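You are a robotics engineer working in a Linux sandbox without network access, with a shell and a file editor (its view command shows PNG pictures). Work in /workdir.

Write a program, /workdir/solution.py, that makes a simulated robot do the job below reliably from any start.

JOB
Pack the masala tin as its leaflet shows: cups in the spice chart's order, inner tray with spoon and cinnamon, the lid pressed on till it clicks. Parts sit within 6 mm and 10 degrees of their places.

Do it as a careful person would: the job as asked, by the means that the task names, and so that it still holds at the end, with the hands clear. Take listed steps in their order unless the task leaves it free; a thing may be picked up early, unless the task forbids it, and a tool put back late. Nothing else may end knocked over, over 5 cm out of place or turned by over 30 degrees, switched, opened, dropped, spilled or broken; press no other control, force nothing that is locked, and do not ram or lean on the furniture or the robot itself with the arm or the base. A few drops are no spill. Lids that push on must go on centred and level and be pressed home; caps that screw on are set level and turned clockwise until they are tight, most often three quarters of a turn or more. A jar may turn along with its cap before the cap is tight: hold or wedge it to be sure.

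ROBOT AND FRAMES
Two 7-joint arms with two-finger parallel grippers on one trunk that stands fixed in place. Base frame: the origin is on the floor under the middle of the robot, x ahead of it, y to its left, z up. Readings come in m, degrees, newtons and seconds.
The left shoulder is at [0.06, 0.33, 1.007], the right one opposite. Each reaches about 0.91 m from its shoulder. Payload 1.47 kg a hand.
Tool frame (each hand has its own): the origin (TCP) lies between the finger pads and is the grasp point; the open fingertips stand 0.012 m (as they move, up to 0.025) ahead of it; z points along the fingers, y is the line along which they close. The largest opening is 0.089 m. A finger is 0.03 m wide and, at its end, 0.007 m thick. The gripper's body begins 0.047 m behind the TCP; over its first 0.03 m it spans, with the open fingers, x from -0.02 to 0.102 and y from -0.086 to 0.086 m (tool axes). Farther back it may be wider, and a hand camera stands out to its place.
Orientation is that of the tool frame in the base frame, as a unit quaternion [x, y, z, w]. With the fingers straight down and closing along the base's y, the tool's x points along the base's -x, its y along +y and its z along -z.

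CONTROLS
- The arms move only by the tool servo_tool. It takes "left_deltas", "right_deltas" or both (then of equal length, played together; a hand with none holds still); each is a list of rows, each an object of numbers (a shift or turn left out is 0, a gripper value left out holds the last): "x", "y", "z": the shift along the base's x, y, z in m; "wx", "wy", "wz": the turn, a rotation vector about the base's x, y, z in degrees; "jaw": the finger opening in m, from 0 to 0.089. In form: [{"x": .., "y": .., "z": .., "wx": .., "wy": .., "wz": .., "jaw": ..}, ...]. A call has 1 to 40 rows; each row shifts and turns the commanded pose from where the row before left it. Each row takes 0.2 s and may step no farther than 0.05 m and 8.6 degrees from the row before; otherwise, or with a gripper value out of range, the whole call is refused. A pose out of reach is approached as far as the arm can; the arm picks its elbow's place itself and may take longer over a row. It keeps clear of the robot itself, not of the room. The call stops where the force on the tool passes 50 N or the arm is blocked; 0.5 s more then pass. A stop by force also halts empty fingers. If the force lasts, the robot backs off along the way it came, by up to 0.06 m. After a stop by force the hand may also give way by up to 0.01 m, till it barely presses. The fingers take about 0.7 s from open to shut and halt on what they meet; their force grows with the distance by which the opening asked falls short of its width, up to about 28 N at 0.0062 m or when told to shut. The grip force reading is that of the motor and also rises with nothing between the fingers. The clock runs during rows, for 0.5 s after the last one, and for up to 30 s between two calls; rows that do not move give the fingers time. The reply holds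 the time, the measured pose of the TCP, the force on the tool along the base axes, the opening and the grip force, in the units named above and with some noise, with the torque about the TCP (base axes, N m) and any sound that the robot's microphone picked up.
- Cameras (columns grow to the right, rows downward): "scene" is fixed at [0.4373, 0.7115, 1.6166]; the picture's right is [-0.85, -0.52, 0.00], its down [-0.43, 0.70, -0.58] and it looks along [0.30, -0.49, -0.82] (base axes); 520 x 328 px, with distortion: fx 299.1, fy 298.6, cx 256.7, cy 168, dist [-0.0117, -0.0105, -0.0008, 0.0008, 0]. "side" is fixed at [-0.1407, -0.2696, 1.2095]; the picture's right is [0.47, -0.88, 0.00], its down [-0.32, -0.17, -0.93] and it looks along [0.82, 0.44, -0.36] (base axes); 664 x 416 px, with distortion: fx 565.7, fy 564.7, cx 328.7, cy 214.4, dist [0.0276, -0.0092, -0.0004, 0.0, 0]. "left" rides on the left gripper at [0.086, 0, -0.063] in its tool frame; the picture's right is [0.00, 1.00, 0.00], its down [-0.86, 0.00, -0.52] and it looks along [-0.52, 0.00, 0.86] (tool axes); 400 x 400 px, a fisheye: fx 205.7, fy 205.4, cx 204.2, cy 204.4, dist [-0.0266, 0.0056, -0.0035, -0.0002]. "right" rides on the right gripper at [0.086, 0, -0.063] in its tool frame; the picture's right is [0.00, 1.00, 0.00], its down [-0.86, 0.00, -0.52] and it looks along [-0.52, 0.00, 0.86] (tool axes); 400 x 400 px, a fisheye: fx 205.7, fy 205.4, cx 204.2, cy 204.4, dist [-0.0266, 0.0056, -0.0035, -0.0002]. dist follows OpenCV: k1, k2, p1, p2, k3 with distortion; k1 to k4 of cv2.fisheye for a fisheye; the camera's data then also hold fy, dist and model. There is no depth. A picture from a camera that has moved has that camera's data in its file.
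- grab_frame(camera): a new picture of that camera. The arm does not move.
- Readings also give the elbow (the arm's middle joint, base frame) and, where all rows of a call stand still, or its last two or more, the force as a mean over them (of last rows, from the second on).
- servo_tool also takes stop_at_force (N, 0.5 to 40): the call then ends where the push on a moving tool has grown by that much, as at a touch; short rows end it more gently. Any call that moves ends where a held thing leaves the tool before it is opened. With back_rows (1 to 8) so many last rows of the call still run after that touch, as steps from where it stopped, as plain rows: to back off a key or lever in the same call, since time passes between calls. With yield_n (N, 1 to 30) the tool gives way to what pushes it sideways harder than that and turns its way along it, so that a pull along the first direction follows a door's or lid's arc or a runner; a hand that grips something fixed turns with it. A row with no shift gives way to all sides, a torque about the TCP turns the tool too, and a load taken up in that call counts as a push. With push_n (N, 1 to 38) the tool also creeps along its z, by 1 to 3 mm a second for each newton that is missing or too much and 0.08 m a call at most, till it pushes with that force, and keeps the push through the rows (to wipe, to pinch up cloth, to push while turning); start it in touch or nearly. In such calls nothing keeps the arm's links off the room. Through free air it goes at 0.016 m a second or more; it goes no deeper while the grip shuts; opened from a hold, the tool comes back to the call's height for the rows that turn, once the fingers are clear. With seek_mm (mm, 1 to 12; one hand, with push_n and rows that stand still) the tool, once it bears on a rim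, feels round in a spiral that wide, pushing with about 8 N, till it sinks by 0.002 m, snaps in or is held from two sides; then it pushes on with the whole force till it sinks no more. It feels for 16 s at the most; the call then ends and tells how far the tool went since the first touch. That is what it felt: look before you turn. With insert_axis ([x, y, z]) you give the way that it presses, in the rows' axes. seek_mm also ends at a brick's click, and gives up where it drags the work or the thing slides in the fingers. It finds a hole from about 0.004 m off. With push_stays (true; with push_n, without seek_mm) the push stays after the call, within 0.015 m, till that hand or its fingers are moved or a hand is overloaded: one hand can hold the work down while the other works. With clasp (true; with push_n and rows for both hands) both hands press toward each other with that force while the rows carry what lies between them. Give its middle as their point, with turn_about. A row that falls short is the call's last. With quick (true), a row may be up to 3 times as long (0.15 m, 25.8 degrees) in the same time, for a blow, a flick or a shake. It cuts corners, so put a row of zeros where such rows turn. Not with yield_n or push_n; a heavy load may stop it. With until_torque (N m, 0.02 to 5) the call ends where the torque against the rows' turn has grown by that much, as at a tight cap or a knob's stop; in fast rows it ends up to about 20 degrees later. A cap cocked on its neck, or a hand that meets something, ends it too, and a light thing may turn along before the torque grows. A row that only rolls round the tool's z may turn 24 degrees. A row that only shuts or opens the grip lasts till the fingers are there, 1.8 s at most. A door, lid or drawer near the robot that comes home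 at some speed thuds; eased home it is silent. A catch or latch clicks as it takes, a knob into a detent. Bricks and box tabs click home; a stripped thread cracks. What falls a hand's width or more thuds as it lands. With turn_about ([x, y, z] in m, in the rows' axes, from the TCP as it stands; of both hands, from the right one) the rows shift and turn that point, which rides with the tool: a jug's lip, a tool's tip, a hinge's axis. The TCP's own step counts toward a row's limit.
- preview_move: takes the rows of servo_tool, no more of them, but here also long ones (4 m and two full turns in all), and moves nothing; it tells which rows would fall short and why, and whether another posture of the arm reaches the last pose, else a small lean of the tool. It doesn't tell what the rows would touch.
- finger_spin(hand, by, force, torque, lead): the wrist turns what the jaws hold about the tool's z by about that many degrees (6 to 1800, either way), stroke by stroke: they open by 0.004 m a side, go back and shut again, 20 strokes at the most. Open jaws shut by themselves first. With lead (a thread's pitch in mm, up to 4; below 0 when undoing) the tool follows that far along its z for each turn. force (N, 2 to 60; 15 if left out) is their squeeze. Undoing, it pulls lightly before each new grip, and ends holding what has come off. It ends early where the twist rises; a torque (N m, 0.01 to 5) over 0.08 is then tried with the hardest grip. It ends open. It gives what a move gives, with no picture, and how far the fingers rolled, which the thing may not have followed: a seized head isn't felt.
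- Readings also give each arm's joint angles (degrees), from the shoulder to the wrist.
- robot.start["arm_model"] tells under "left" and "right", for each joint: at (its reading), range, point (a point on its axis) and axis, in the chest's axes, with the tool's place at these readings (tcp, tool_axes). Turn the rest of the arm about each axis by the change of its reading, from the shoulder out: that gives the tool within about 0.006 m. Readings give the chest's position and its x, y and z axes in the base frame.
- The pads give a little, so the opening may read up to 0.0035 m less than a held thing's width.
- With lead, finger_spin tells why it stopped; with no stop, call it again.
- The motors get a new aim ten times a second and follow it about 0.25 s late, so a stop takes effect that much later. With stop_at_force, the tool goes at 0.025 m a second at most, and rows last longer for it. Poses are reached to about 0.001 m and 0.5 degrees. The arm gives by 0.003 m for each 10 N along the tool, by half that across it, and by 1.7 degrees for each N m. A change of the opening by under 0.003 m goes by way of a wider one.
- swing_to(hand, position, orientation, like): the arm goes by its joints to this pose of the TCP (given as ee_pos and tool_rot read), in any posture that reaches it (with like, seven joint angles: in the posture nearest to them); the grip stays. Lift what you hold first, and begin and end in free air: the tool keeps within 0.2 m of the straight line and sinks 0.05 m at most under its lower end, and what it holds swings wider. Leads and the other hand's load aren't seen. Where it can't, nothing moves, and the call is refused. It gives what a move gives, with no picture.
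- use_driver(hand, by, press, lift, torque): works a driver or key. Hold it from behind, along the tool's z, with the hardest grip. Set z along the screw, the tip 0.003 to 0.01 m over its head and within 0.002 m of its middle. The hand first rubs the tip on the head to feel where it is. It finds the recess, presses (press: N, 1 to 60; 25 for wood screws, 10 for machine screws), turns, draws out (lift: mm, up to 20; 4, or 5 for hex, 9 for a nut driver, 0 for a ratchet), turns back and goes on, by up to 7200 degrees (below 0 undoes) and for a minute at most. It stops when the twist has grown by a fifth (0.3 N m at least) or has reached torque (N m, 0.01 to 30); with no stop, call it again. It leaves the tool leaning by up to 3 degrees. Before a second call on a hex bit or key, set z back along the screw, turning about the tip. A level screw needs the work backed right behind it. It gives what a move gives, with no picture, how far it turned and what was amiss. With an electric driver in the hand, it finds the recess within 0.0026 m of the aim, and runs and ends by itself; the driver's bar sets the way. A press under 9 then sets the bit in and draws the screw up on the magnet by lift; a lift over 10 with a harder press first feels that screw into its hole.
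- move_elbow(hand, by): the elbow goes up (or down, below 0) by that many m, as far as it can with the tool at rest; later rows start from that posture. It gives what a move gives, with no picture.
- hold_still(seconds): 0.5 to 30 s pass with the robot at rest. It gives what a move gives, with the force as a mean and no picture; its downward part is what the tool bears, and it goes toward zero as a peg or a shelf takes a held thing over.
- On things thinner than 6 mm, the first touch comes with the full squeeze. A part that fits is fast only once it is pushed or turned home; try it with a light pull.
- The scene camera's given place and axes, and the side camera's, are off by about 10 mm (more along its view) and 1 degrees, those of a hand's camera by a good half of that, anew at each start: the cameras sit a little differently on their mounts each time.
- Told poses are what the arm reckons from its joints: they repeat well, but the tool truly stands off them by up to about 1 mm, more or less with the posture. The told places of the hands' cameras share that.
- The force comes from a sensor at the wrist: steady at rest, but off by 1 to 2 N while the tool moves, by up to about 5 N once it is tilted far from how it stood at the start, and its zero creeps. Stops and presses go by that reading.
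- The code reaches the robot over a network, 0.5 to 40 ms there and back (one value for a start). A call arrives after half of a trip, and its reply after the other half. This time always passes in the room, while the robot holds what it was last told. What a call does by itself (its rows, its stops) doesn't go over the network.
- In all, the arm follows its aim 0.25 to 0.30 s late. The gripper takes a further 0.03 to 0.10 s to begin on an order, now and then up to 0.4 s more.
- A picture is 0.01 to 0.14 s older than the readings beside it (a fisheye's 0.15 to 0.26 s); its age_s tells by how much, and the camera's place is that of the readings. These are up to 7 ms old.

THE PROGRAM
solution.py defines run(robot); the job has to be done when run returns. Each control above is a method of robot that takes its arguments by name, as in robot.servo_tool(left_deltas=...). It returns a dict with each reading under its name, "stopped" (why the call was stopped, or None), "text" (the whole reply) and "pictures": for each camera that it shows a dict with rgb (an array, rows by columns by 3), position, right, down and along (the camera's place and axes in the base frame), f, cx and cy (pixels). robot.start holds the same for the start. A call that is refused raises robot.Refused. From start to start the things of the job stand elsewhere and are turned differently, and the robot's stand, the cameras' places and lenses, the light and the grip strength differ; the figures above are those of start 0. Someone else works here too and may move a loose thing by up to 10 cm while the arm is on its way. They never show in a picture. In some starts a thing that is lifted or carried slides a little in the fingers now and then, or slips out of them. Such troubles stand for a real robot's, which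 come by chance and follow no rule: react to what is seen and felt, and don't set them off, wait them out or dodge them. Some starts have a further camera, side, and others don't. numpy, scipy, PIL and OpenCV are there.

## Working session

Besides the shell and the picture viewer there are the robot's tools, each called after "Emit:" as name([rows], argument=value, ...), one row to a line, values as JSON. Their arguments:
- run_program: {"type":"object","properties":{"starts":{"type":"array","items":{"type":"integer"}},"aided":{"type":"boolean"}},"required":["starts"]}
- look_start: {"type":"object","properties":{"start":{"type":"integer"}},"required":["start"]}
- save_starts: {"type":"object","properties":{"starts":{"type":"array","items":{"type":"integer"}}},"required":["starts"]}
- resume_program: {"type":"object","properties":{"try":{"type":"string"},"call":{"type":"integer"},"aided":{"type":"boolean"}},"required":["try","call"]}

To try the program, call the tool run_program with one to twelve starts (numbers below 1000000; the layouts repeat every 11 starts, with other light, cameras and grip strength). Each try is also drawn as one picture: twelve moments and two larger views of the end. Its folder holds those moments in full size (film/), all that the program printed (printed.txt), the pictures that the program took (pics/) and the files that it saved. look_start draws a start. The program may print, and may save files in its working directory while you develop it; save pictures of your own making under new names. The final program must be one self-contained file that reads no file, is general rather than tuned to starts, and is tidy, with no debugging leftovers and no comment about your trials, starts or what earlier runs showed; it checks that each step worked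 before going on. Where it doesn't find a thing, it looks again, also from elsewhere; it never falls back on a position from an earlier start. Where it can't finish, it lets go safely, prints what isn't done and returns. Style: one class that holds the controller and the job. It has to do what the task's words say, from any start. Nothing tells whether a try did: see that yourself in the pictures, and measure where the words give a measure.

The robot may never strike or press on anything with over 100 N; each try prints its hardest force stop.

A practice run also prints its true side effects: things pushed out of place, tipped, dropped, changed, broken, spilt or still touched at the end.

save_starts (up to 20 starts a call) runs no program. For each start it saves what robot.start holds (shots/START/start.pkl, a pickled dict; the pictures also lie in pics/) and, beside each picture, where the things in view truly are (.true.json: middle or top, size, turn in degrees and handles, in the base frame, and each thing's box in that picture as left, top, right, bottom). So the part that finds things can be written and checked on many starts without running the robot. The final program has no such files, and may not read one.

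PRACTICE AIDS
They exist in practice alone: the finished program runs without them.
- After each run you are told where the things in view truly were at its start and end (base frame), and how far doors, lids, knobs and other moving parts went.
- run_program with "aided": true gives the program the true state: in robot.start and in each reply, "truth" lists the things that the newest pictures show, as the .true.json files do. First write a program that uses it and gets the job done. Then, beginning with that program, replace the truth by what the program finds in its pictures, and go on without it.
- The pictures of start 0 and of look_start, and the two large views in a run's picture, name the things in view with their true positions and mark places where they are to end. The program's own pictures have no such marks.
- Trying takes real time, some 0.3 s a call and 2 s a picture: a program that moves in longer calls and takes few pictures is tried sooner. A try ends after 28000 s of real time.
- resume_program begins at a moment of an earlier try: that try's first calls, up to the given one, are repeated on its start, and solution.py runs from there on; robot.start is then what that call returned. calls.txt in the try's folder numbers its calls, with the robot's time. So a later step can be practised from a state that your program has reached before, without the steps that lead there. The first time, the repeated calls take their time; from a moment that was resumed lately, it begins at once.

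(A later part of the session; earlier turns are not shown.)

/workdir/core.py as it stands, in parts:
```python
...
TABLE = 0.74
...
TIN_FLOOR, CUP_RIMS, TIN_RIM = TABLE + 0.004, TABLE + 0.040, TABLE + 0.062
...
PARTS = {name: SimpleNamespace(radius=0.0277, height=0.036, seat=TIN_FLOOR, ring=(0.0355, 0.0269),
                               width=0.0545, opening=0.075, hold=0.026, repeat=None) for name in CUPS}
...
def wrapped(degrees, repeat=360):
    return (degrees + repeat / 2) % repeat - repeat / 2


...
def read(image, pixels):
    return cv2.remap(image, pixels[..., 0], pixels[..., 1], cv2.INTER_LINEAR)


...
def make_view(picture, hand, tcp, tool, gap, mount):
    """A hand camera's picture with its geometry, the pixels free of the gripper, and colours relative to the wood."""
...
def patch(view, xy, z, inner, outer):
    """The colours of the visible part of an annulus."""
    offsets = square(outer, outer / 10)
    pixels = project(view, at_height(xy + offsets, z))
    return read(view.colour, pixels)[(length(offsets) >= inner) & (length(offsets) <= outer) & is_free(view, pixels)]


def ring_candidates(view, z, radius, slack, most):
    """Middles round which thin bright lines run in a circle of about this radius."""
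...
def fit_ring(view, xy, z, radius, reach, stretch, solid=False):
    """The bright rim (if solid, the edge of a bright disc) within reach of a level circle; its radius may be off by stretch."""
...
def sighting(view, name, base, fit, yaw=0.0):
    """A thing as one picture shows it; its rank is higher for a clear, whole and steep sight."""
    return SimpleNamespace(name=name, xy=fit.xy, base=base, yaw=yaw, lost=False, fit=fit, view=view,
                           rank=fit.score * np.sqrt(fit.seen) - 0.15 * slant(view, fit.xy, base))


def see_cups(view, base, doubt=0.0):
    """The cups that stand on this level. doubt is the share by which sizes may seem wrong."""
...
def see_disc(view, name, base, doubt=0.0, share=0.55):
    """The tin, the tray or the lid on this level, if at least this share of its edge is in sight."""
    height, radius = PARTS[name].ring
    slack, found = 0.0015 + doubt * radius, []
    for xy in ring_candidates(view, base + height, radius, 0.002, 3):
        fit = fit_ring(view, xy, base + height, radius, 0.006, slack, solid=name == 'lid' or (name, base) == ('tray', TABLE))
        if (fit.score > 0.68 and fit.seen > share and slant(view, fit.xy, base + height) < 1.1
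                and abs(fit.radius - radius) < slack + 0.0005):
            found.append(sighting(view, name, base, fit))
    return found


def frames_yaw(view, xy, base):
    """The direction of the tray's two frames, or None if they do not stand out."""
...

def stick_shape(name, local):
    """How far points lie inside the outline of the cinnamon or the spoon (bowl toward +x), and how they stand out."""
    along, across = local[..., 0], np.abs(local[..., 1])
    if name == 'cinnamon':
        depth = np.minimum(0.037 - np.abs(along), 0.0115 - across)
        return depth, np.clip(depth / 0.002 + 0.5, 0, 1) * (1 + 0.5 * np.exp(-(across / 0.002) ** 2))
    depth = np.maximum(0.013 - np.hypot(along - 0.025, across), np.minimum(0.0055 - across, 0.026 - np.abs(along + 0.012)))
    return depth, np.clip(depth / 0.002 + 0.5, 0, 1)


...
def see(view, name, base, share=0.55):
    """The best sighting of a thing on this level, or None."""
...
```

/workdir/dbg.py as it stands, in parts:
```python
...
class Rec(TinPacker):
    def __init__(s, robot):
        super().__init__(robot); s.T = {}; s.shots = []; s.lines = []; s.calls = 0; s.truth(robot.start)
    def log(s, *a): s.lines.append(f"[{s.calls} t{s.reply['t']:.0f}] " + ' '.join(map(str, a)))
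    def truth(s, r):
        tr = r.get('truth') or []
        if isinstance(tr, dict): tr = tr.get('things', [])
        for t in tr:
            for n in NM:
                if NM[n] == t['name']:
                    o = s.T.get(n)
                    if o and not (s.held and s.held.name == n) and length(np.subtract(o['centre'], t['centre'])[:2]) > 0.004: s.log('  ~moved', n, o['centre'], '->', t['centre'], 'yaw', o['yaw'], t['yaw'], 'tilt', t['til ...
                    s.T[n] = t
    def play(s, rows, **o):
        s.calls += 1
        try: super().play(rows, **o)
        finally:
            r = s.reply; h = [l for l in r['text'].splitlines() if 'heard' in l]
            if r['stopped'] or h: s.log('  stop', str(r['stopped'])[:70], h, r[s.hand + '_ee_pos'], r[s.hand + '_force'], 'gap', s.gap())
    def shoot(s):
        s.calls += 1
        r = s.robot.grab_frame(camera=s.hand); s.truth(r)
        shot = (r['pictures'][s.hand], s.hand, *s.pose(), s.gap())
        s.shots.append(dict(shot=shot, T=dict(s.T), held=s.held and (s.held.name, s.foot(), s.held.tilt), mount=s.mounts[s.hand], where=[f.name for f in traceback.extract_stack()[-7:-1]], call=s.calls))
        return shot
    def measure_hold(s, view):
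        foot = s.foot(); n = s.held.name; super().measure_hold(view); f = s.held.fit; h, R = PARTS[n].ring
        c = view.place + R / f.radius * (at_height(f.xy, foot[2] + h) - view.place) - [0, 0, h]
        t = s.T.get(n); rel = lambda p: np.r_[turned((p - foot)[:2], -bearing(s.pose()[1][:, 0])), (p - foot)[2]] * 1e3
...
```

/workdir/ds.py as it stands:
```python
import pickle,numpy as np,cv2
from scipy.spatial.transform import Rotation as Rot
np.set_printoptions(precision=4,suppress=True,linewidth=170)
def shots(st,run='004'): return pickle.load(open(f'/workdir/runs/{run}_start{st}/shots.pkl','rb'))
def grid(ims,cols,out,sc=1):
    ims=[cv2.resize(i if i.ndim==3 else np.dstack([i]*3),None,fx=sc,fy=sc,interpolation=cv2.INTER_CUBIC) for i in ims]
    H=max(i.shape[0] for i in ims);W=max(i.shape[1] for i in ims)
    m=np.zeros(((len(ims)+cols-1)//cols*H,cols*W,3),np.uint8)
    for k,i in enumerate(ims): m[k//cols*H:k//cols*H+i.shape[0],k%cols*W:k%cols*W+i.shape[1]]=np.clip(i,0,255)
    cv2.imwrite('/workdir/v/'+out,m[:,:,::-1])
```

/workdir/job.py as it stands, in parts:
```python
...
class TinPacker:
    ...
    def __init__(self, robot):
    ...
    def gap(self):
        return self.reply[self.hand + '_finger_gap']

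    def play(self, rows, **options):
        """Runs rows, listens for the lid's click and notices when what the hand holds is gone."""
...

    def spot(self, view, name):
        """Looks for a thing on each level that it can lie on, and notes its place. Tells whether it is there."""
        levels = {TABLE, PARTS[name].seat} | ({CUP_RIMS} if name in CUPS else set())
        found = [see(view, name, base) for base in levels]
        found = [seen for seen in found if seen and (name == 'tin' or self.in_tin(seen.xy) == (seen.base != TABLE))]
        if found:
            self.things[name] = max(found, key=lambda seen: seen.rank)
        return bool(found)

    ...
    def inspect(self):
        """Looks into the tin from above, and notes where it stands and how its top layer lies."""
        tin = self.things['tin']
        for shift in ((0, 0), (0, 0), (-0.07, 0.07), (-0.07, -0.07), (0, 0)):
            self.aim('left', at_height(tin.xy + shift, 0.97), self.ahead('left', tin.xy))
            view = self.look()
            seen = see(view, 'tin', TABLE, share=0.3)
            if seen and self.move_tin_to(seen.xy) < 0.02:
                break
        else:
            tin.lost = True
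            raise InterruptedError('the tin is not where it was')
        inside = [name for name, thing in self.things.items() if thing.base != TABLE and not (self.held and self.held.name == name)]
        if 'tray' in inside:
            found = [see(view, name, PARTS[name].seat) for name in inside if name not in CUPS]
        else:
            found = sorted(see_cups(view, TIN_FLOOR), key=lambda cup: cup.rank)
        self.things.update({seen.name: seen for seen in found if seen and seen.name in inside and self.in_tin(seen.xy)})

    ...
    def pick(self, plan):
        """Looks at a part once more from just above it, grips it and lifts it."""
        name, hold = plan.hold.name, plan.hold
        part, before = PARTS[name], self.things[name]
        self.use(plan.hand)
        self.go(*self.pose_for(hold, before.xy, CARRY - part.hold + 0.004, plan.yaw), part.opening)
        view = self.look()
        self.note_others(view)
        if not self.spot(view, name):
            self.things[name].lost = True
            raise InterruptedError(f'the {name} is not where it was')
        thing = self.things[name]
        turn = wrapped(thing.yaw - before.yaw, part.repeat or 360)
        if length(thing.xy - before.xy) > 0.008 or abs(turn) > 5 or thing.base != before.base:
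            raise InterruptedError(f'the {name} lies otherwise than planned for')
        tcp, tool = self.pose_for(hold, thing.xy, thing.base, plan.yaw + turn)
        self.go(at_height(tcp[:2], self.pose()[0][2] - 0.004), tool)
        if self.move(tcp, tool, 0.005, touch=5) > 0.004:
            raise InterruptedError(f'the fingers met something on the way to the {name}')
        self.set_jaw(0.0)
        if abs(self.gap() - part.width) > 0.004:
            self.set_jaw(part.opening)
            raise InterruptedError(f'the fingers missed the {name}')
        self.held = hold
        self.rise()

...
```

```bash
cd /workdir && cat > rv.py <<'E'
import pickle,sys,numpy as np,cv2,glob
from ds import grid
import core as V
np.set_printoptions(precision=4,suppress=True,linewidth=170)
NM={'chilli':'chilli powder cup','mustard':'mustard seed cup','turmeric':'turmeric cup','salt':'salt cup','coriander':'coriander seed cup','clove':'clove cup','cardamom':'cardamom cup','tin':'masala tin','tray':'inner tray','lid':'masala tin lid','spoon':'spice spoon','cinnamon':'cinnamon stick'}
def load(r): return pickle.load(open(f'/workdir/runs/{r}/shots.pkl','rb'))
def view(s):
    v=V.make_view(*s['shot'],s['mount']); v.rgb=s['shot'][0]['rgb']; return v
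def draw(v,edges=(),sc=2,gamma=0.8):
    im=cv2.resize((255*(v.rgb/255.)**gamma).astype(np.uint8),None,fx=sc,fy=sc,interpolation=cv2.INTER_CUBIC)
    for e,c in edges:
        for p in e: cv2.circle(im,(int((p[0]+.5)*sc),int((p[1]+.5)*sc)),1,c,-1)
    return im
if __name__=='__main__':
    S=load(sys.argv[1]); ks=[int(k) for k in sys.argv[2:]]
    grid([draw(view(S[k]),sc=1 if len(ks)>2 else 2) for k in ks],min(4,len(ks)),'a.png')
E
cat > t0.py <<'E'
from rv import *
S=load('008_start2'); ims=[]
v=view(S[45]); z=0.7915
print(V.ring_candidates(v,z,0.085,0.002,3))
for solid in (False,True):
    f=V.fit_ring(v,np.array([0.751,0.169]),z,0.085,0.004,0.0015,solid); print(f.xy,f.radius,f.score,f.seen)
f=V.fit_ring(v,np.array([0.751,0.169]),z,0.085,0.004,0.0015); print(V.frames_yaw(v,f.xy,0.78))
ims.append(draw(v,[(f.edge,(255,0,0))]))
v=view(S[12]); c=V.see_cups(v,0.744); print([(x.name,x.xy,x.fit.radius,x.fit.score) for x in c]); ims.append(draw(v,[(x.fit.edge,(0,255,0)) for x in c]))
grid(ims,2,'a.png')
E
python3 t0.py; sed -n 100,112p runs/008_start2/calls.txt | cut -c1-250
```

```text
[array([0.7465, 0.1729]), array([ 0.8012, -0.0387]), array([ 0.6398, -0.0105])]
[0.7518 0.1687] 0.08239744074854792 0.8123024106025696 1.0
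[0.7519 0.1684] 0.08392310570256468 0.8702701330184937 1.0
1.0
[('chilli', array([0.7239, 0.2142]), np.float64(0.02778215847762691), np.float64(0.9240871071815491))]
100 192.7 s grab_frame
101 195.1 s servo_tool
102 198.1 s servo_tool
103 199.7 s servo_tool
104 201.6 s servo_tool
105 203.8 s servo_tool
106 205.3 s servo_tool
107 205.3 s grab_frame
108 208.2 s servo_tool
109 208.2 s grab_frame
110 211.0 s servo_tool
111 211.1 s grab_frame
112 213.5 s servo_tool
```

View /workdir/v/a.png

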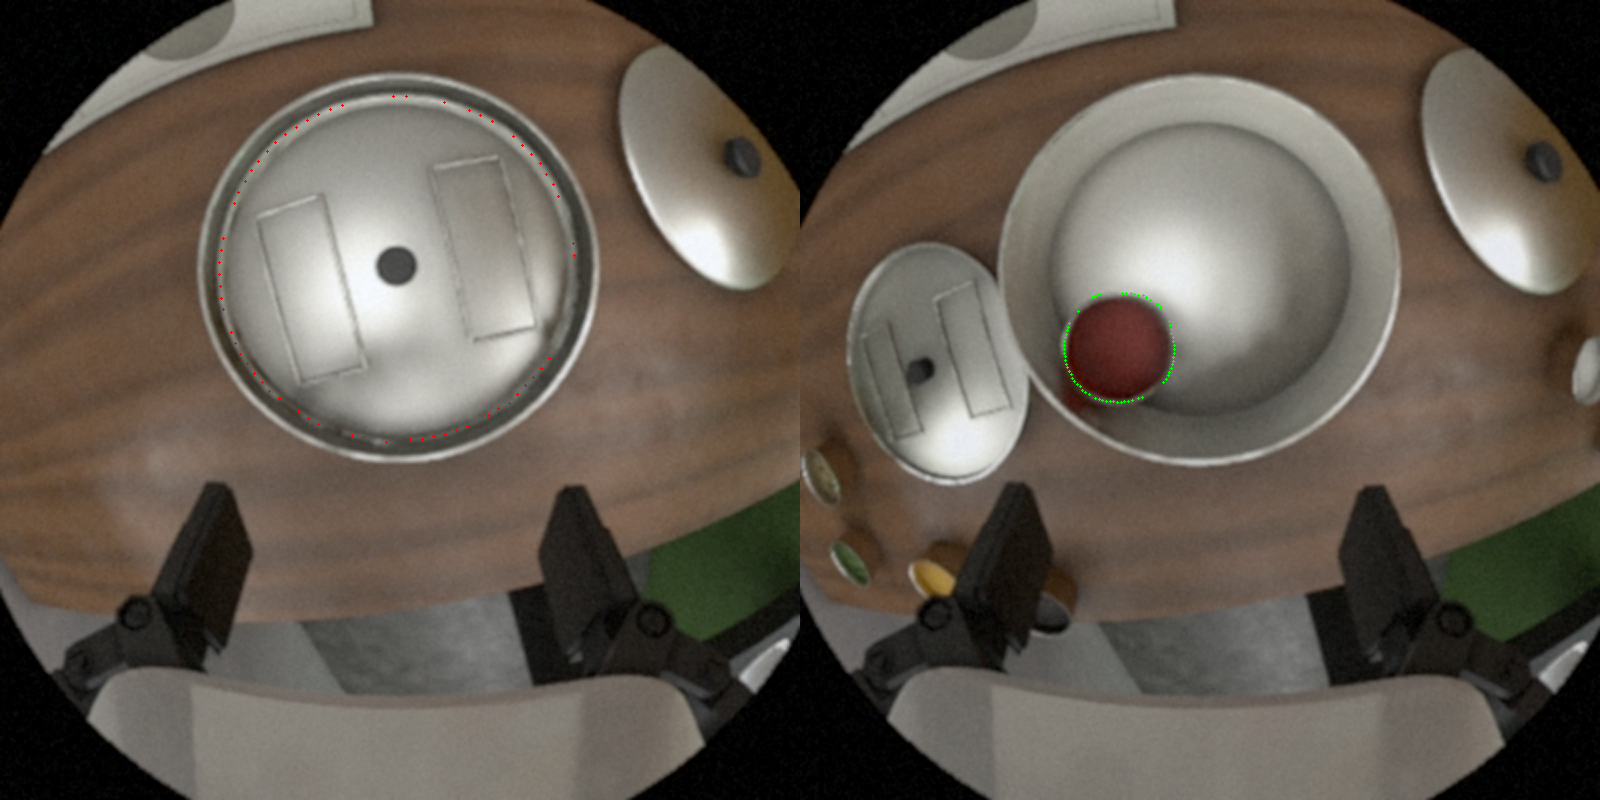

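```bash
cd /workdir && python3 - <<'E'
s=open('core.py').read()
s=s.replace("solid=name == 'lid' or (name, base) == ('tray', TABLE))","solid=name != 'tin')")
s=s.replace('''def stick_shape(name''','''def see_packed_tray(view, middle):
    """The tray in the tin with this middle, known by its dark knob and its frames; or None."""
    height, radius = PARTS['tray'].ring
    fit = fit_ring(view, middle, CUP_RIMS + height, radius - 0.001, 0.003, 0.001, solid=True)
    knob, around = (patch(view, fit.xy, CUP_RIMS + 0.017, *span)[:, 0] for span in ((0.0, 0.004), (0.016, 0.022)))
    if len(knob) == 0 or len(around) == 0 or np.median(around) - np.median(knob) < 0.3:
        return None
    yaw = frames_yaw(view, fit.xy, CUP_RIMS)
    return None if yaw is None else sighting(view, 'tray', CUP_RIMS, fit, yaw)


def stick_shape(name''')
open('core.py','w').write(s)
s=open('job.py').read()
s=s.replace('''        found = [see(view, name, base) for base in levels]
''','''        found = [self.see_on(view, name, base) for base in levels]
''')
s=s.replace('''    def spot(self''','''    def see_on(self, view, name, base):
        if name == 'tray' and base != TABLE:
            return see_packed_tray(view, self.things['tin'].xy)
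        return see(view, name, base)

    def spot(self''')
s=s.replace("found = [see(view, name, PARTS[name].seat) for name in inside","found = [self.see_on(view, name, PARTS[name].seat) for name in inside")
s=s.replace("turn = wrapped(thing.yaw - before.yaw, part.repeat or 360)","turn = wrapped(thing.yaw - before.yaw, part.repeat) if part.repeat else 0.0")
open('job.py','w').write(s)
s=open('dbg.py').read()
s=s.replace('''        try: super().play(rows, **o)
        finally:
            r = s.reply; h = [l for l in r['text'].splitlines() if 'heard' in l]
            if r['stopped'] or h: s.log('  stop', str(r['stopped'])[:70], h, r[s.hand + '_ee_pos'], r[s.hand + '_force'], 'gap', s.gap())
''','''        super().play(rows, **o)
    def servo(s, **kw):
        r = s.real.servo_tool(**kw); h = [l for l in r['text'].splitlines() if 'heard' in l]; rows = kw[s.hand + '_deltas']
        if r['stopped'] or h:
            s.log('  stop', str(r['stopped']).replace('stopped in ', '').replace('the force on the tool changed by as much as', 'F')[:60], '/%d' % len(rows), h or '', r[s.hand + '_ee_pos'], r[s.hand + '_force'], 'gap', r[s.hand + '_finger_gap'],
                  'foot %.4f' % (r[s.hand + '_ee_pos'][2] + (Rotation.from_quat(r[s.hand + '_tool_rot']).as_matrix() @ s.held.offset)[2]) if s.held else '')
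        return r
    def look(s):
        v = super().look()
        if s.held and s.held.name != 'x' and 'tin' in s.T:
            f = fit_ring(v, s.things['tin'].xy, 0.8015, 0.0884, 0.004, 0); s.log('    tinfit s%.2f seen %.2f' % (f.score, f.seen), 'err', (f.xy - s.T['tin']['centre'][:2]) * 1e3, 'known', (s.things['tin'].xy - s.T['tin']['centre'][:2]) * 1e3)
        return v
''')
s=s.replace("super().__init__(robot); s.T","super().__init__(SimpleNamespace(start=robot.start, Refused=robot.Refused, servo_tool=s.servo, grab_frame=robot.grab_frame, swing_to=robot.swing_to)); s.real = robot; s.T")
s=s.replace("if o and not (s.held and s.held.name == n) and","if o and not (s.held and s.held.name == n) and o['centre'][2] < PARTS[n].seat + PARTS[n].height / 2 + 0.01 and")
open('dbg.py','w').write(s)
E
cat core.py job.py dbg.py > solution.py; python3 -c "import solution"
```

```text
(no output)
```

Emit:
run_program(starts=[0,1,3,4,6,7], aided=true)

```text
start 0: the program ran to its end; ended at 540 s after 282 calls; force stops 0; side effects: none; picture: runs/009_start0/film.png
truly, at the start (base frame, m): masala tin middle [0.706, 0.155, 0.771], turned -97.0 degrees; salt cup middle [0.578, -0.148, 0.758], turned -80.0 degrees; turmeric cup middle [0.582, 0.409, 0.758], turned -75.0 degrees; mustard seed cup middle [0.595, 0.323, 0.758], turned -72.0 degrees; chilli powder cup middle [0.613, -0.006, 0.758], turned -87.0 degrees; cardamom cup middle [0.558, 0.54, 0.758], turned -63.0 degrees; clove cup middle [0.573, -0.233, 0.758], turned -73.0 degrees; coriander seed cup middle [0.735, 0.549, 0.758], turned -84.0 degrees; inner tray middle [0.758, 0.388, 0.749], turned -97.0 degrees; spice spoon middle [0.73, -0.221, 0.745], turned -116.0 degrees; cinnamon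 stick middle [0.598, -0.315, 0.746], turned -114.0 degrees; masala tin lid middle [0.772, -0.073, 0.759], turned -91.0 degrees
truly, at the end (base frame, m): masala tin middle [0.706, 0.155, 0.771], turned -97.0 degrees; salt cup middle [0.704, 0.154, 0.762], turned -51.0 degrees; turmeric cup middle [0.763, 0.155, 0.762], turned -81.0 degrees; mustard seed cup middle [0.735, 0.205, 0.762], turned -14.0 degrees; chilli powder cup middle [0.676, 0.204, 0.762], turned -115.0 degrees; cardamom cup middle [0.646, 0.156, 0.762], turned -86.0 degrees; clove cup middle [0.676, 0.103, 0.762], turned 44.0 degrees; coriander seed cup middle [0.734, 0.105, 0.762], turned -166.0 degrees; inner tray middle [0.623, 0.339, 0.749], turned -89.0 degrees; spice spoon middle [0.73, -0.221, 0.745], turned -116.0 degrees; cinnamon stick middle [0.598, -0.315, 0.746], turned -114.0 degrees; masala tin lid middle [0.772, -0.073, 0.759], turned -91.0 degrees
Taking it up anew: the tray lies otherwise than planned for.
Taking it up anew: the tin is not where it was.
Taking it up anew: the tin is not where it was.
Taking it up anew: the tin is not where it was.
Taking it up anew: the tin is not where it was.
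Taking it up anew: the tin is not where it was.
Stopped: the tray cannot be brought to its place. Not in place: tray, cinnamon, spoon, lid.

start 1: the program ran to its end; ended at 547 s after 263 calls; force stops 0; side effects: none; picture: runs/009_start1/film.png
truly, at the start (base frame, m): masala tin middle [0.702, 0.151, 0.771], turned -83.0 degrees; salt cup middle [0.583, -0.11, 0.758], turned -105.0 degrees; turmeric cup middle [0.611, 0.403, 0.758], turned -102.0 degrees; mustard seed cup middle [0.561, 0.317, 0.758], turned -100.0 degrees; chilli powder cup middle [0.601, -0.008, 0.758], turned -105.0 degrees; cardamom cup middle [0.602, 0.515, 0.758], turned -78.0 degrees; clove cup middle [0.564, -0.241, 0.758], turned -98.0 degrees; coriander seed cup middle [0.758, 0.531, 0.758], turned -107.0 degrees; inner tray middle [0.789, 0.376, 0.749], turned -79.0 degrees; spice spoon middle [0.73, -0.234, 0.745], turned -103.0 degrees; cinnamon stick middle [0.75, -0.306, 0.746], turned -105.0 degrees; masala tin lid middle [0.777, -0.083, 0.759], turned -94.0 degrees
truly, at the end (base frame, m): masala tin middle [0.703, 0.15, 0.771], turned -83.0 degrees; salt cup middle [0.702, 0.148, 0.762], turned -84.0 degrees; turmeric cup middle [0.76, 0.151, 0.762], turned -107.0 degrees; mustard seed cup middle [0.732, 0.2, 0.762], turned -29.0 degrees; chilli powder cup middle [0.673, 0.199, 0.762], turned -132.0 degrees; cardamom cup middle [0.644, 0.15, 0.762], turned -99.0 degrees; clove cup middle [0.671, 0.101, 0.762], turned 23.0 degrees; coriander seed cup middle [0.731, 0.1, 0.762], turned 178.0 degrees; inner tray middle [0.704, 0.15, 0.789], turned -90.0 degrees; spice spoon middle [0.705, 0.192, 0.788], turned -90.0 degrees; cinnamon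 stick middle [0.702, 0.109, 0.789], turned -90.0 degrees; masala tin lid middle [0.703, 0.15, 0.81], turned -80.0 degrees
Taking it up anew: the mustard lies otherwise than planned for.
Taking it up anew: the tray lies otherwise than planned for.
Taking it up anew: the cinnamon is not where it was.
Taking it up anew: the spoon slipped out of the fingers.
The tin is packed and its lid has clicked.

start 3: the program ran to its end; ended at 633 s after 332 calls; force stops 0; side effects: none; picture: runs/009_start3/film.png
truly, at the start (base frame, m): masala tin middle [0.747, 0.14, 0.771], turned -101.0 degrees; salt cup middle [0.585, -0.143, 0.758], turned -104.0 degrees; turmeric cup middle [0.595, 0.422, 0.758], turned -109.0 degrees; mustard seed cup middle [0.579, 0.222, 0.758], turned -99.0 degrees; chilli powder cup middle [0.614, -0.034, 0.758], turned -91.0 degrees; cardamom cup middle [0.576, 0.519, 0.758], turned -90.0 degrees; clove cup middle [0.614, -0.267, 0.758], turned -58.0 degrees; coriander seed cup middle [0.813, 0.497, 0.758], turned -103.0 degrees; inner tray middle [0.768, 0.353, 0.749], turned -93.0 degrees; spice spoon middle [0.747, -0.223, 0.745], turned -82.0 degrees; cinnamon stick middle [0.723, -0.324, 0.746], turned -84.0 degrees; masala tin lid middle [0.785, -0.088, 0.759], turned -90.0 degrees
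truly, at the end (base frame, m): masala tin middle [0.747, 0.14, 0.771], turned -101.0 degrees; salt cup middle [0.747, 0.139, 0.762], turned -83.0 degrees; turmeric cup middle [0.805, 0.139, 0.762], turned -116.0 degrees; mustard seed cup middle [0.772, 0.191, 0.762], turned -36.0 degrees; chilli powder cup middle [0.716, 0.188, 0.762], turned -117.0 degrees; cardamom cup middle [0.688, 0.138, 0.762], turned -107.0 degrees; clove cup middle [0.716, 0.09, 0.762], turned 60.0 degrees; coriander seed cup middle [0.775, 0.089, 0.762], turned -172.0 degrees; inner tray middle [0.62, 0.3, 0.749], turned -90.0 degrees; spice spoon middle [0.747, -0.223, 0.745], turned -82.0 degrees; cinnamon stick middle [0.723, -0.324, 0.746], turned -84.0 degrees; masala tin lid middle [0.785, -0.088, 0.759], turned -90.0 degrees; masala leaflet middle [0.991, 0.35, 0.873], turned -88.0 degrees
Taking it up anew: the salt is not where it was.
Taking it up anew: the place of the clove is out of reach.
Taking it up anew: the fingers met something on the way to the mustard.
Taking it up anew: the fingers met something on the way to the mustard.
Taking it up anew: the cardamom slipped out of the fingers.
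Taking it up anew: the tin is not where it was.
Taking it up anew: the tin is not where it was.
Taking it up anew: the tin is not where it was.
Taking it up anew: the tin is not where it was.
Taking it up anew: the tin is not where it was.
Taking it up anew: the tin is not where it was.
Stopped: the tray cannot be brought to its place. Not in place: tray, cinnamon, spoon, lid.

start 4: the program ran to its end; ended at 532 s after 258 calls; force stops 1, the hardest at 51 N; side effects: none; picture: runs/009_start4/film.png
truly, at the start (base frame, m): masala tin middle [0.688, 0.145, 0.771], turned -77.0 degrees; salt cup middle [0.594, -0.14, 0.758], turned -69.0 degrees; turmeric cup middle [0.577, 0.39, 0.758], turned -91.0 degrees; mustard seed cup middle [0.562, 0.307, 0.758], turned -90.0 degrees; chilli powder cup middle [0.574, -0.035, 0.758], turned -77.0 degrees; cardamom cup middle [0.558, 0.501, 0.758], turned -112.0 degrees; clove cup middle [0.6, -0.269, 0.758], turned -68.0 degrees; coriander seed cup middle [0.655, 0.562, 0.758], turned -111.0 degrees; inner tray middle [0.755, 0.377, 0.749], turned -91.0 degrees; spice spoon middle [0.73, -0.23, 0.745], turned -92.0 degrees; cinnamon stick middle [0.757, -0.316, 0.746], turned -101.0 degrees; masala tin lid middle [0.761, -0.091, 0.759], turned -88.0 degrees
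truly, at the end (base frame, m): masala tin middle [0.69, 0.144, 0.771], turned -77.0 degrees; salt cup middle [0.69, 0.145, 0.762], turned -49.0 degrees; turmeric cup middle [0.749, 0.145, 0.762], turned -102.0 degrees; mustard seed cup middle [0.717, 0.195, 0.762], turned -51.0 degrees; chilli powder cup middle [0.659, 0.194, 0.762], turned -100.0 degrees; clove cup middle [0.659, 0.093, 0.762], turned 56.0 degrees; coriander seed cup middle [0.718, 0.093, 0.762], turned 166.0 degrees; inner tray middle [0.691, 0.144, 0.789], turned -89.0 degrees; spice spoon middle [0.69, 0.186, 0.788], turned -89.0 degrees; cinnamon stick middle [0.689, 0.102, 0.789], turned -88.0 degrees; masala tin lid middle [0.69, 0.144, 0.81], turned -73.0 degrees
Taking it up anew: the turmeric slipped out of the fingers.
The tin is packed and its lid has clicked.

start 6: the program ran to its end; ended at 598 s after 286 calls; force stops 0; side effects: none; picture: runs/009_start6/film.png
truly, at the start (base frame, m): masala tin middle [0.69, 0.134, 0.771], turned -73.0 degrees; salt cup middle [0.594, -0.125, 0.758], turned -105.0 degrees; turmeric cup middle [0.633, 0.415, 0.758], turned -100.0 degrees; mustard seed cup middle [0.555, 0.303, 0.758], turned -79.0 degrees; chilli powder cup middle [0.573, -0.04, 0.758], turned -81.0 degrees; cardamom cup middle [0.586, 0.555, 0.758], turned -64.0 degrees; clove cup middle [0.581, -0.249, 0.758], turned -61.0 degrees; coriander seed cup middle [0.691, 0.578, 0.758], turned -65.0 degrees; inner tray middle [0.774, 0.376, 0.749], turned -95.0 degrees; spice spoon middle [0.727, -0.233, 0.745], turned -102.0 degrees; cinnamon stick middle [0.703, -0.325, 0.746], turned -89.0 degrees; masala tin lid middle [0.775, -0.09, 0.759],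 turned -90.0 degrees
truly, at the end (base frame, m): masala tin middle [0.689, 0.132, 0.771], turned -73.0 degrees; salt cup middle [0.688, 0.129, 0.762], turned -86.0 degrees; turmeric cup middle [0.747, 0.132, 0.762], turned -109.0 degrees; mustard seed cup middle [0.718, 0.182, 0.762], turned -13.0 degrees; chilli powder cup middle [0.659, 0.181, 0.762], turned -105.0 degrees; cardamom cup middle [0.63, 0.132, 0.762], turned -81.0 degrees; clove cup middle [0.659, 0.08, 0.762], turned 61.0 degrees; coriander seed cup middle [0.717, 0.08, 0.762], turned -146.0 degrees; inner tray middle [0.688, 0.132, 0.789], turned -89.0 degrees; spice spoon middle [0.689, 0.173, 0.788], turned -89.0 degrees; cinnamon stick middle [0.688, 0.089, 0.789], turned -89.0 degrees; masala tin lid middle [0.689, 0.132, 0.81], turned -76.0 degrees
Taking it up anew: the tray lies otherwise than planned for.
Taking it up anew: the tray does not go in.
Taking it up anew: the tray lies otherwise than planned for.
The tin is packed and its lid has clicked.

start 7: the program ran to its end; ended at 570 s after 277 calls; force stops 0; side effects: none; picture: runs/009_start7/film.png
truly, at the start (base frame, m): masala tin middle [0.748, 0.141, 0.771], turned -82.0 degrees; salt cup middle [0.548, -0.15, 0.758], turned -83.0 degrees; turmeric cup middle [0.563, 0.407, 0.758], turned -107.0 degrees; mustard seed cup middle [0.592, 0.297, 0.758], turned -64.0 degrees; chilli powder cup middle [0.571, 0.069, 0.758], turned -86.0 degrees; cardamom cup middle [0.569, 0.513, 0.758], turned -104.0 degrees; clove cup middle [0.637, -0.138, 0.758], turned -73.0 degrees; coriander seed cup middle [0.707, 0.58, 0.758], turned -124.0 degrees; inner tray middle [0.782, 0.35, 0.749], turned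 -88.0 degrees; spice spoon middle [0.639, -0.234, 0.745], turned -96.0 degrees; cinnamon stick middle [0.771, -0.228, 0.746], turned -100.0 degrees; masala tin lid middle [0.795, -0.093, 0.759], turned -88.0 degrees
truly, at the end (base frame, m): masala tin middle [0.748, 0.141, 0.771], turned -82.0 degrees; salt cup middle [0.748, 0.139, 0.762], turned -52.0 degrees; turmeric cup middle [0.806, 0.137, 0.762], turned -113.0 degrees; mustard seed cup middle [0.778, 0.189, 0.762], turned -10.0 degrees; chilli powder cup middle [0.718, 0.19, 0.762], turned -119.0 degrees; cardamom cup middle [0.688, 0.141, 0.762], turned -124.0 degrees; clove cup middle [0.716, 0.092, 0.762], turned 23.0 degrees; coriander seed cup middle [0.774, 0.089, 0.762], turned 159.0 degrees; inner tray middle [0.747, 0.141, 0.789], turned -90.0 degrees; spice spoon middle [0.75, 0.173, 0.791], turned -93.0 degrees; cinnamon stick middle [0.745, 0.099, 0.789], turned -90.0 degrees; masala tin lid middle [0.748, 0.141, 0.81], turned -60.0 degrees
Taking it up anew: the coriander slipped out of the fingers.
Taking it up anew: the clove slipped out of the fingers.
Taking it up anew: the cinnamon slipped out of the fingers.
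Taking it up anew: the spoon slipped out of the fingers.
The tin is packed and its lid has clicked.
```

```bash
cd /workdir; grep -v "tinfit\|  hold" runs/009_start7/log.txt | cut -c1-170; grep "hold" runs/009_start7/log.txt | cut -c1-150
```

```text
[24 t38] SURVEY {'left': [0.5, 2.5, -7.0, 0.2, -0.0, 0.3], 'right': [0.8, 6.4, -7.8, -0.2, -0.5, 0.7]} missing [] []
[24 t38] PICK chilli left yaw -27 tilt 0 room 32 [0.57, 0.069]
[38 t93]   stop row 15 (left hand): F was asked; the commanded pose now lies /16  [0.718, 0.1912, 0.7918] [0.1, 0.0, 0.3] gap 0.0555 foot 0.7443
[42 t102] CHECK chilli #12  s0.93 [ 0.5 -2.1] yaw 0 true [-1.  -0.2] 0.762 0 -29.0 tinerr [-0.8  0.3]
[42 t102] PICK mustard left yaw -4 tilt 16 room 31 [0.592, 0.297]
[60 t133] CHECK mustard #16  s0.98 [ 1.3 -1.9] yaw 0 true [ 1.  -1.2] 0.762 0 80.0 tinerr [-1.2 -0.4]
[60 t133] PICK turmeric left yaw 9 tilt 16 room 28 [0.563, 0.407]
[78 t164] CHECK turmeric #20 lost s0.99 [-0.1 -2.6] yaw -9 true [ 0. -3.] 0.762 0 -23.0 tinerr [-1.3 -0.1]
[78 t164] SEARCH turmeric
[80 t166] PICK salt left yaw -44 tilt 4 room 21 [0.547, -0.149]
[98 t198] CHECK salt #25  s0.67 [-0.3 -2.3] yaw 0 true [ 0. -2.] 0.762 0 39.0 tinerr [-1.  -0.4]
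[98 t198] PICK coriander left yaw 21 tilt 16 room 76 [0.708, 0.58]
[104 t209]   stop row 8 (left hand): the held thing left the tool; the command /9  [0.7012, 0.5763, 0.8461] [-0.7, 0.3, -0.6] gap 0.0 foot 0.7994
[105 t213] !! the coriander slipped out of the fingers
[105 t213] SEARCH coriander
[107 t215]   ~moved coriander [0.707, 0.58, 0.758] -> [0.708, 0.588, 0.758] yaw -124.0 -115.0 tilt 0
[107 t215] PICK coriander left yaw 22 tilt 16 room 82 [0.708, 0.588]
[125 t247] CHECK coriander #31  s0.83 [-2.7 -0.5] yaw 0 true [-2.  -1.8] 0.762 0 249.0 tinerr [-0.9 -0.1]
[125 t247] PICK clove left yaw -39 tilt 10 room 28 [0.636, -0.138]
[131 t258]   stop row 8 (left hand): the held thing left the tool; the command /9  [0.6329, -0.1361, 0.8519] [-0.4, 0.0, -0.1] gap 0.0 foot 0.8047
[132 t262] !! the clove slipped out of the fingers
[132 t262] SEARCH clove
[135 t268]   ~moved clove [0.637, -0.138, 0.758] -> [0.631, -0.143, 0.758] yaw -73.0 -74.0 tilt 0
[135 t268] PICK clove left yaw -40 tilt 10 room 35 [0.631, -0.143]
[155 t307] CHECK clove #37  s0.98 [-1.9  1.6] yaw 0 true [-3.   1.2] 0.762 0 113.0 tinerr [-1.2 -0.3]
[155 t307] PICK cardamom left yaw 20 tilt 0 room 104 [0.569, 0.513]
[172 t338] CHECK cardamom #41  s0.98 [-0.9 -0.1] yaw 0 true [-2.  0.] 0.762 0 -34.0 tinerr [-1.4 -0.5]
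[172 t338] PICK tray left yaw 0 tilt 6 room 59 [0.782, 0.35]
[182 t356]   stop row 22 (left hand): F was asked; the commanded pose now lies /22  [0.7438, 0.1404, 0.8121] [0.0, 0.1, 0.3] gap 0.0176 foot 0.7801
[186 t365] CHECK tray #44  s0.96 [ 0.2 -0.1] yaw 0 true [-1. -1.] 0.789 0 0.0 tinerr [-1.5 -0.4]
[186 t365] PICK cinnamon right yaw -9 tilt 4 room 7 [0.771, -0.228]
[193 t381] PUTDOWN
[195 t387] !! the cinnamon slipped out of the fingers
[195 t387] SEARCH cinnamon
[199 t394]   ~moved cinnamon [0.771, -0.228, 0.746] -> [0.568, -0.05, 0.746] yaw -100.0 -89.0 tilt 0
[199 t394] PICK cinnamon left yaw 1 tilt 6 room 47 [0.569, -0.05]
[209 t414]   stop row 20 (left hand): F was asked; the commanded pose now lies /21  [0.7442, 0.0978, 0.8137] [-0.1, 0.4, 0.3] gap 0.0232 foot 0.7857
[213 t424] CHECK cinnamon #49  s0.97 [-0.7 -1.2] yaw 0 true [-1.8 -0.9] 0.789 0 0.0 tinerr [-1.3 -0.3]
[213 t424] PICK spoon right yaw -5 tilt 0 room 36 [0.639, -0.235]
[220 t441] PUTDOWN
[221 t441]   stop row 13 (right hand): the held thing left the tool; the comma /13  [0.555, -0.0411, 0.8422] [-0.7, 0.4, 1.1] gap 0.0 foot 0.8157
[222 t445] !! the spoon slipped out of the fingers
[222 t445] SEARCH spoon
[227 t454]   ~moved spoon [0.639, -0.234, 0.745] -> [0.588, -0.115, 0.75] yaw -96.0 -175.0 tilt 85
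[227 t454] PICK spoon left yaw -37 tilt 0 room 36 [0.589, -0.116]
[238 t482]   stop row 4 (left hand): F was asked; the commanded pose now lies  /4  [0.7424, 0.182, 0.8096] [-0.3, 0.3, 0.8] gap 0.01 foot 0.7831
[242 t488] CHECK spoon #54  s0.79 [ 2.6 -0.3] yaw 2 true [ 1.4 -0.6] 0.793 85 -49.0 tinerr [-1.6 -0.2]
[242 t488] PICK lid right yaw 18 tilt 16 room 83 [0.796, -0.094]
[249 t505] PUTDOWN
[251 t508]   stop row 22 (right hand): F was asked; the commanded pose now lie /22  [0.6146, -0.0228, 0.7901] [0.1, 0.6, 0.3] gap 0.0296 foot 0.7406
[253 t516] PICK lid left yaw -32 tilt 4 room 46 [0.621, -0.02]
[256 t522]   ~moved lid [0.795, -0.093, 0.759] -> [0.62, -0.02, 0.759] yaw -88.0 -77.0 tilt 0
[264 t538]   stop row 14 (left hand): F was asked; the commanded pose now lies /16  [0.7449, 0.1412, 0.8436] [0.7, -0.2, -0.7] gap 0.03 foot 0.7963
[265 t542]   stop row 25 (left hand): F was asked; the commanded pose now lies /28  [0.7463, 0.1402, 0.8403] [-1.1, 0.0, 1.8] gap 0.03 foot 0.7930
[268 t550]   ~moved spoon [0.749, 0.183, 0.793] -> [0.75, 0.173, 0.791] yaw -139.0 -93.0 tilt 25
[271 t555]   stop row 15 (left hand): F was asked; the commanded pose now lies /16  [0.7453, 0.141, 0.8392] [1.5, -0.7, -1.6] gap 0.03 foot 0.7919
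[272 t558]   stop row 23 (left hand): F was asked; the commanded pose now lies /28 ['heard: snap'] [0.7467, 0.1409, 0.8357] [2.9, 0.1, -0.2] gap 0.03 foot 0.7884
[276 t567] CHECK lid #59  s0.91 [1.6 0.6] yaw 0 true [0. 0.] 0.81 0 30.0 tinerr [-2.5 -0.6]
[277 t570] END cpu 83
[33 t87]   hold chilli #10 s0.95 flat [-0.2 -0.4] 3d [-1.2 -0.4 -0.9] true [ 0.9 -0.1  0.1] 0 gap 0.0555
[36 t92]   hold chilli #11 s0.90 flat [-0.2 -0.4] 3d [-0.2 -0.4  0. ] true [ 0.4  0.2 -0.2] 0 gap 0.0555
[50 t117]   hold mustard #14 s0.99 flat [-0.6 -0.4] 3d [-1.5 -0.4 -1.6] true [-0.   0.2  0.6] 0 gap 0.0552
[54 t124]   hold mustard #15 s0.90 flat [-0.2 -0.1] 3d [-1.1 -0.1 -1.6] true [ 0.2  0.3 -0.2] 1 gap 0.0552
[69 t150]   hold turmeric #18 s0.82 flat [0.6 0.2] 3d [0.8 0.2 0.5] true [1.4 0.3 0.3] 0 gap 0.0548
[72 t156]   hold turmeric #19 s0.81 flat [1.1 0.1] 3d [1.2 0.1 0.1] true [ 1.7 -0.3 -0.2] 1 gap 0.0548
[89 t185]   hold salt #23 s0.63 flat [ 1.4 -0.3] 3d [-1.3 -0.3 -3.1] true [ 2.5 -0.2  1.3] 2 gap 0.0528
[92 t190]   hold salt #24 s0.74 flat [-0.1 -0.2] 3d [ 0.7 -0.2  0.9] true [2.5 0.1 1. ] 1 gap 0.0528
[115 t232]   hold coriander #29 s0.74 flat [-0.3 -0.1] 3d [-0.6 -0.1 -0.6] true [ 0.7 -0.1 -0.8] 0 gap 0.0548
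[119 t238]   hold coriander #30 s0.68 flat [ 0.5 -0.6] 3d [ 1.8 -0.6  2.3] true [ 0.  -0.2 -0.5] 0 gap 0.0548
[145 t290]   hold clove #35 s0.99 flat [ 0.6 -0.5] 3d [-0.8 -0.5 -1.9] true [ 0.6 -0.1 -1.2] 1 gap 0.0532
[149 t297]   hold clove #36 s0.96 flat [ 1.  -0.2] 3d [ 0.3 -0.2 -0.9] true [ 0.6 -0.5 -0.9] 0 gap 0.0532
[163 t325]   hold cardamom #39 s0.93 flat [-0.2 -0.4] 3d [-0.5 -0.4 -0.3] true [-0.4  0.2 -0.5] 1 gap 0.0555
[166 t329]   hold cardamom #40 s0.92 flat [-0.2 -0.9] 3d [-1.  -0.9 -0.7] true [-0.  -0.9 -0.5] 0 gap 0.0555
[180 t354]   hold tray #43 s0.97 flat [ 0.3 -0.5] 3d [ 0.  -0.5 -0.4] true [ 1.2  0.  -0.2] 0 gap 0.0176
[262 t535]   hold lid #57 s0.55 flat [-0.6 -0.6] 3d [-0.6 -0.6 -0.1] true [-0.1  0.1  0.1] 0 gap 0.03
[268 t550]   hold lid #58 s0.59 flat [-4.7  2.9] 3d [-3.5  2.9  1.6] true [-0.1 -0.2  1.8] 2 gap 0.03
```

```bash
cd /workdir && grep -h "~moved\|slipped\|left the\|50 N\|heard" runs/009_start[01346]/log.txt | cut -c1-190; echo; tail -22 runs/009_start4/log.txt | cut -c1-170
```

```text
[128 t267]   ~moved clove [0.573, -0.233, 0.758] -> [0.56, -0.039, 0.758] yaw -73.0 -53.0 tilt 0
[41 t102]   ~moved mustard [0.561, 0.317, 0.758] -> [0.571, 0.229, 0.758] yaw -100.0 -100.0 tilt 0
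[123 t258]   ~moved clove [0.564, -0.241, 0.758] -> [0.56, -0.04, 0.758] yaw -98.0 -78.0 tilt 0
[188 t386]   ~moved cinnamon [0.75, -0.306, 0.746] -> [0.558, -0.041, 0.746] yaw -105.0 -90.0 tilt 0
[212 t435]   stop row 9 (right hand): the held thing left the tool; the comman /9  [0.7232, -0.2314, 0.8429] [-0.2, -0.3, 0.1] gap 0.0 foot 0.8164
[213 t439] !! the spoon slipped out of the fingers
[215 t441]   ~moved spoon [0.73, -0.234, 0.745] -> [0.727, -0.23, 0.745] yaw -103.0 -102.0 tilt 0
[228 t474]   ~moved spoon [0.727, -0.23, 0.745] -> [0.561, -0.04, 0.745] yaw -102.0 -90.0 tilt 0
[259 t536]   stop row 21 (left hand): F was asked; the commanded pose now lies /28 ['heard: snap'] [0.6913, 0.1537, 0.8416] [2.6, -0.5, -0.6] gap 0.03 foot 0.7912
[130 t277]   ~moved clove [0.614, -0.267, 0.758] -> [0.563, -0.039, 0.758] yaw -58.0 -35.0 tilt 0
[174 t360]   stop row 9 (left hand): the held thing left the tool; the command /9  [0.5752, 0.5196, 0.8631] [0.0, -0.5, -0.3] gap 0.0 foot 0.8156
[175 t365] !! the cardamom slipped out of the fingers
[178 t367]   ~moved cardamom [0.576, 0.519, 0.758] -> [0.594, 0.491, 0.758] yaw -90.0 -92.0 tilt 0
[64 t142]   stop row 9 (left hand): the held thing left the tool; the command /9  [0.5748, 0.3891, 0.8628] [0.3, -0.7, -0.1] gap 0.0 foot 0.8154
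[65 t146] !! the turmeric slipped out of the fingers
[67 t147]   ~moved turmeric [0.577, 0.39, 0.758] -> [0.577, 0.37, 0.758] yaw -91.0 -94.0 tilt 0
[135 t273]   ~moved clove [0.6, -0.269, 0.758] -> [0.56, -0.038, 0.758] yaw -68.0 -44.0 tilt 0
[198 t396]   ~moved cinnamon [0.757, -0.316, 0.746] -> [0.558, -0.04, 0.746] yaw -101.0 -90.0 tilt 0
[224 t456]   ~moved spoon [0.73, -0.23, 0.745] -> [0.56, -0.04, 0.745] yaw -92.0 -90.0 tilt 0
[250 t511]   stop None /28 ['heard: snap'] [0.68, 0.1471, 0.835] [-6.0, -0.2, 20.4] gap 0.0292 foot 0.7848
[126 t268]   ~moved clove [0.581, -0.249, 0.758] -> [0.561, -0.039, 0.758] yaw -61.0 -41.0 tilt 0
[223 t459]   ~moved cinnamon [0.703, -0.325, 0.746] -> [0.559, -0.041, 0.746] yaw -89.0 -90.0 tilt 0
[249 t521]   ~moved spoon [0.727, -0.233, 0.745] -> [0.561, -0.04, 0.745] yaw -102.0 -90.0 tilt 0
[281 t585]   stop row 28 (left hand): F was asked; the commanded pose now lies /28 ['heard: snap'] [0.6787, 0.1348, 0.8357] [-0.2, 0.3, -0.1] gap 0.0295 foot 0.7855

[193 t382]   stop row 21 (right hand): F was asked; the commanded pose now lie /22  [0.5594, -0.0403, 0.7663] [0.2, -0.2, 0.4] gap 0.0232 foot 0.7398
[195 t390] PICK cinnamon left yaw 0 tilt 0 room 36 [0.559, -0.04]
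[198 t396]   ~moved cinnamon [0.757, -0.316, 0.746] -> [0.558, -0.04, 0.746] yaw -101.0 -90.0 tilt 0
[204 t410]     tinfit s0.96 seen 0.57 err [-1.5  0.5] known [-0.3 -0. ]
[206 t413]   stop row 18 (left hand): F was asked; the commanded pose now lies /21  [0.6896, 0.1022, 0.812] [0.4, -0.4, 0.3] gap 0.0236 foot 0.7855
[210 t421] CHECK cinnamon #46  s0.98 [-2.2 -0.5] yaw 1 true [-2.6 -0.4] 0.789 0 2.0 tinerr [-0.5  0.3]
[210 t421] PICK spoon right yaw -2 tilt 0 room 10 [0.731, -0.23]
[217 t438] PUTDOWN
[219 t442]   stop row 21 (right hand): F was asked; the commanded pose now lie /22  [0.5551, -0.0406, 0.7668] [0.1, 0.1, 0.4] gap 0.012 foot 0.7403
[221 t450] PICK spoon left yaw 0 tilt 0 room 36 [0.56, -0.041]
[224 t456]   ~moved spoon [0.73, -0.23, 0.745] -> [0.56, -0.04, 0.745] yaw -92.0 -90.0 tilt 0
[230 t471]     tinfit s0.96 seen 0.53 err [-1.2  0.2] known [-0.5  0.3]
[232 t474]   stop row 20 (left hand): F was asked; the commanded pose now lies /21  [0.6834, 0.1864, 0.8093] [0.1, -0.4, 0.3] gap 0.012 foot 0.7828
[237 t484] CHECK spoon #50  s0.94 [1.8 0.4] yaw 3 true [1.6 0.7] 0.788 0 1.0 tinerr [-0.8  0.2]
[237 t484] PICK lid left yaw -31 tilt 28 room 67 [0.762, -0.091]
[247 t504]   hold lid #52 s0.61 flat [0.8 2. ] 3d [ 0.3  2.1 -2.1] true [ 0.8 -0.1 -0.5] 1 gap 0.0296
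[247 t504]     tinfit s0.97 seen 0.31 err [ 0.3 -0.1] known [-0.8  0.2]
[249 t507]   stop row 16 (left hand): F was asked; the commanded pose now lies /16  [0.6769, 0.1482, 0.8427] [-0.5, -2.0, 0.2] gap 0.0296 foot 0.7922
[250 t511]   stop None /28 ['heard: snap'] [0.68, 0.1471, 0.835] [-6.0, -0.2, 20.4] gap 0.0292 foot 0.7848
[252 t522]   stop row 7 (left hand): the force on the tool passed its limit at /20  [0.6804, 0.1471, 0.835] [-3.9, -1.8, 2.4] gap 0.0292 foot 0.7847
[257 t529] CHECK lid #53  s0.90 [ 1. -0.] yaw 0 true [0. 0.] 0.81 0 17.0 tinerr [-2.2  1.1]
[258 t532] END cpu 75
```

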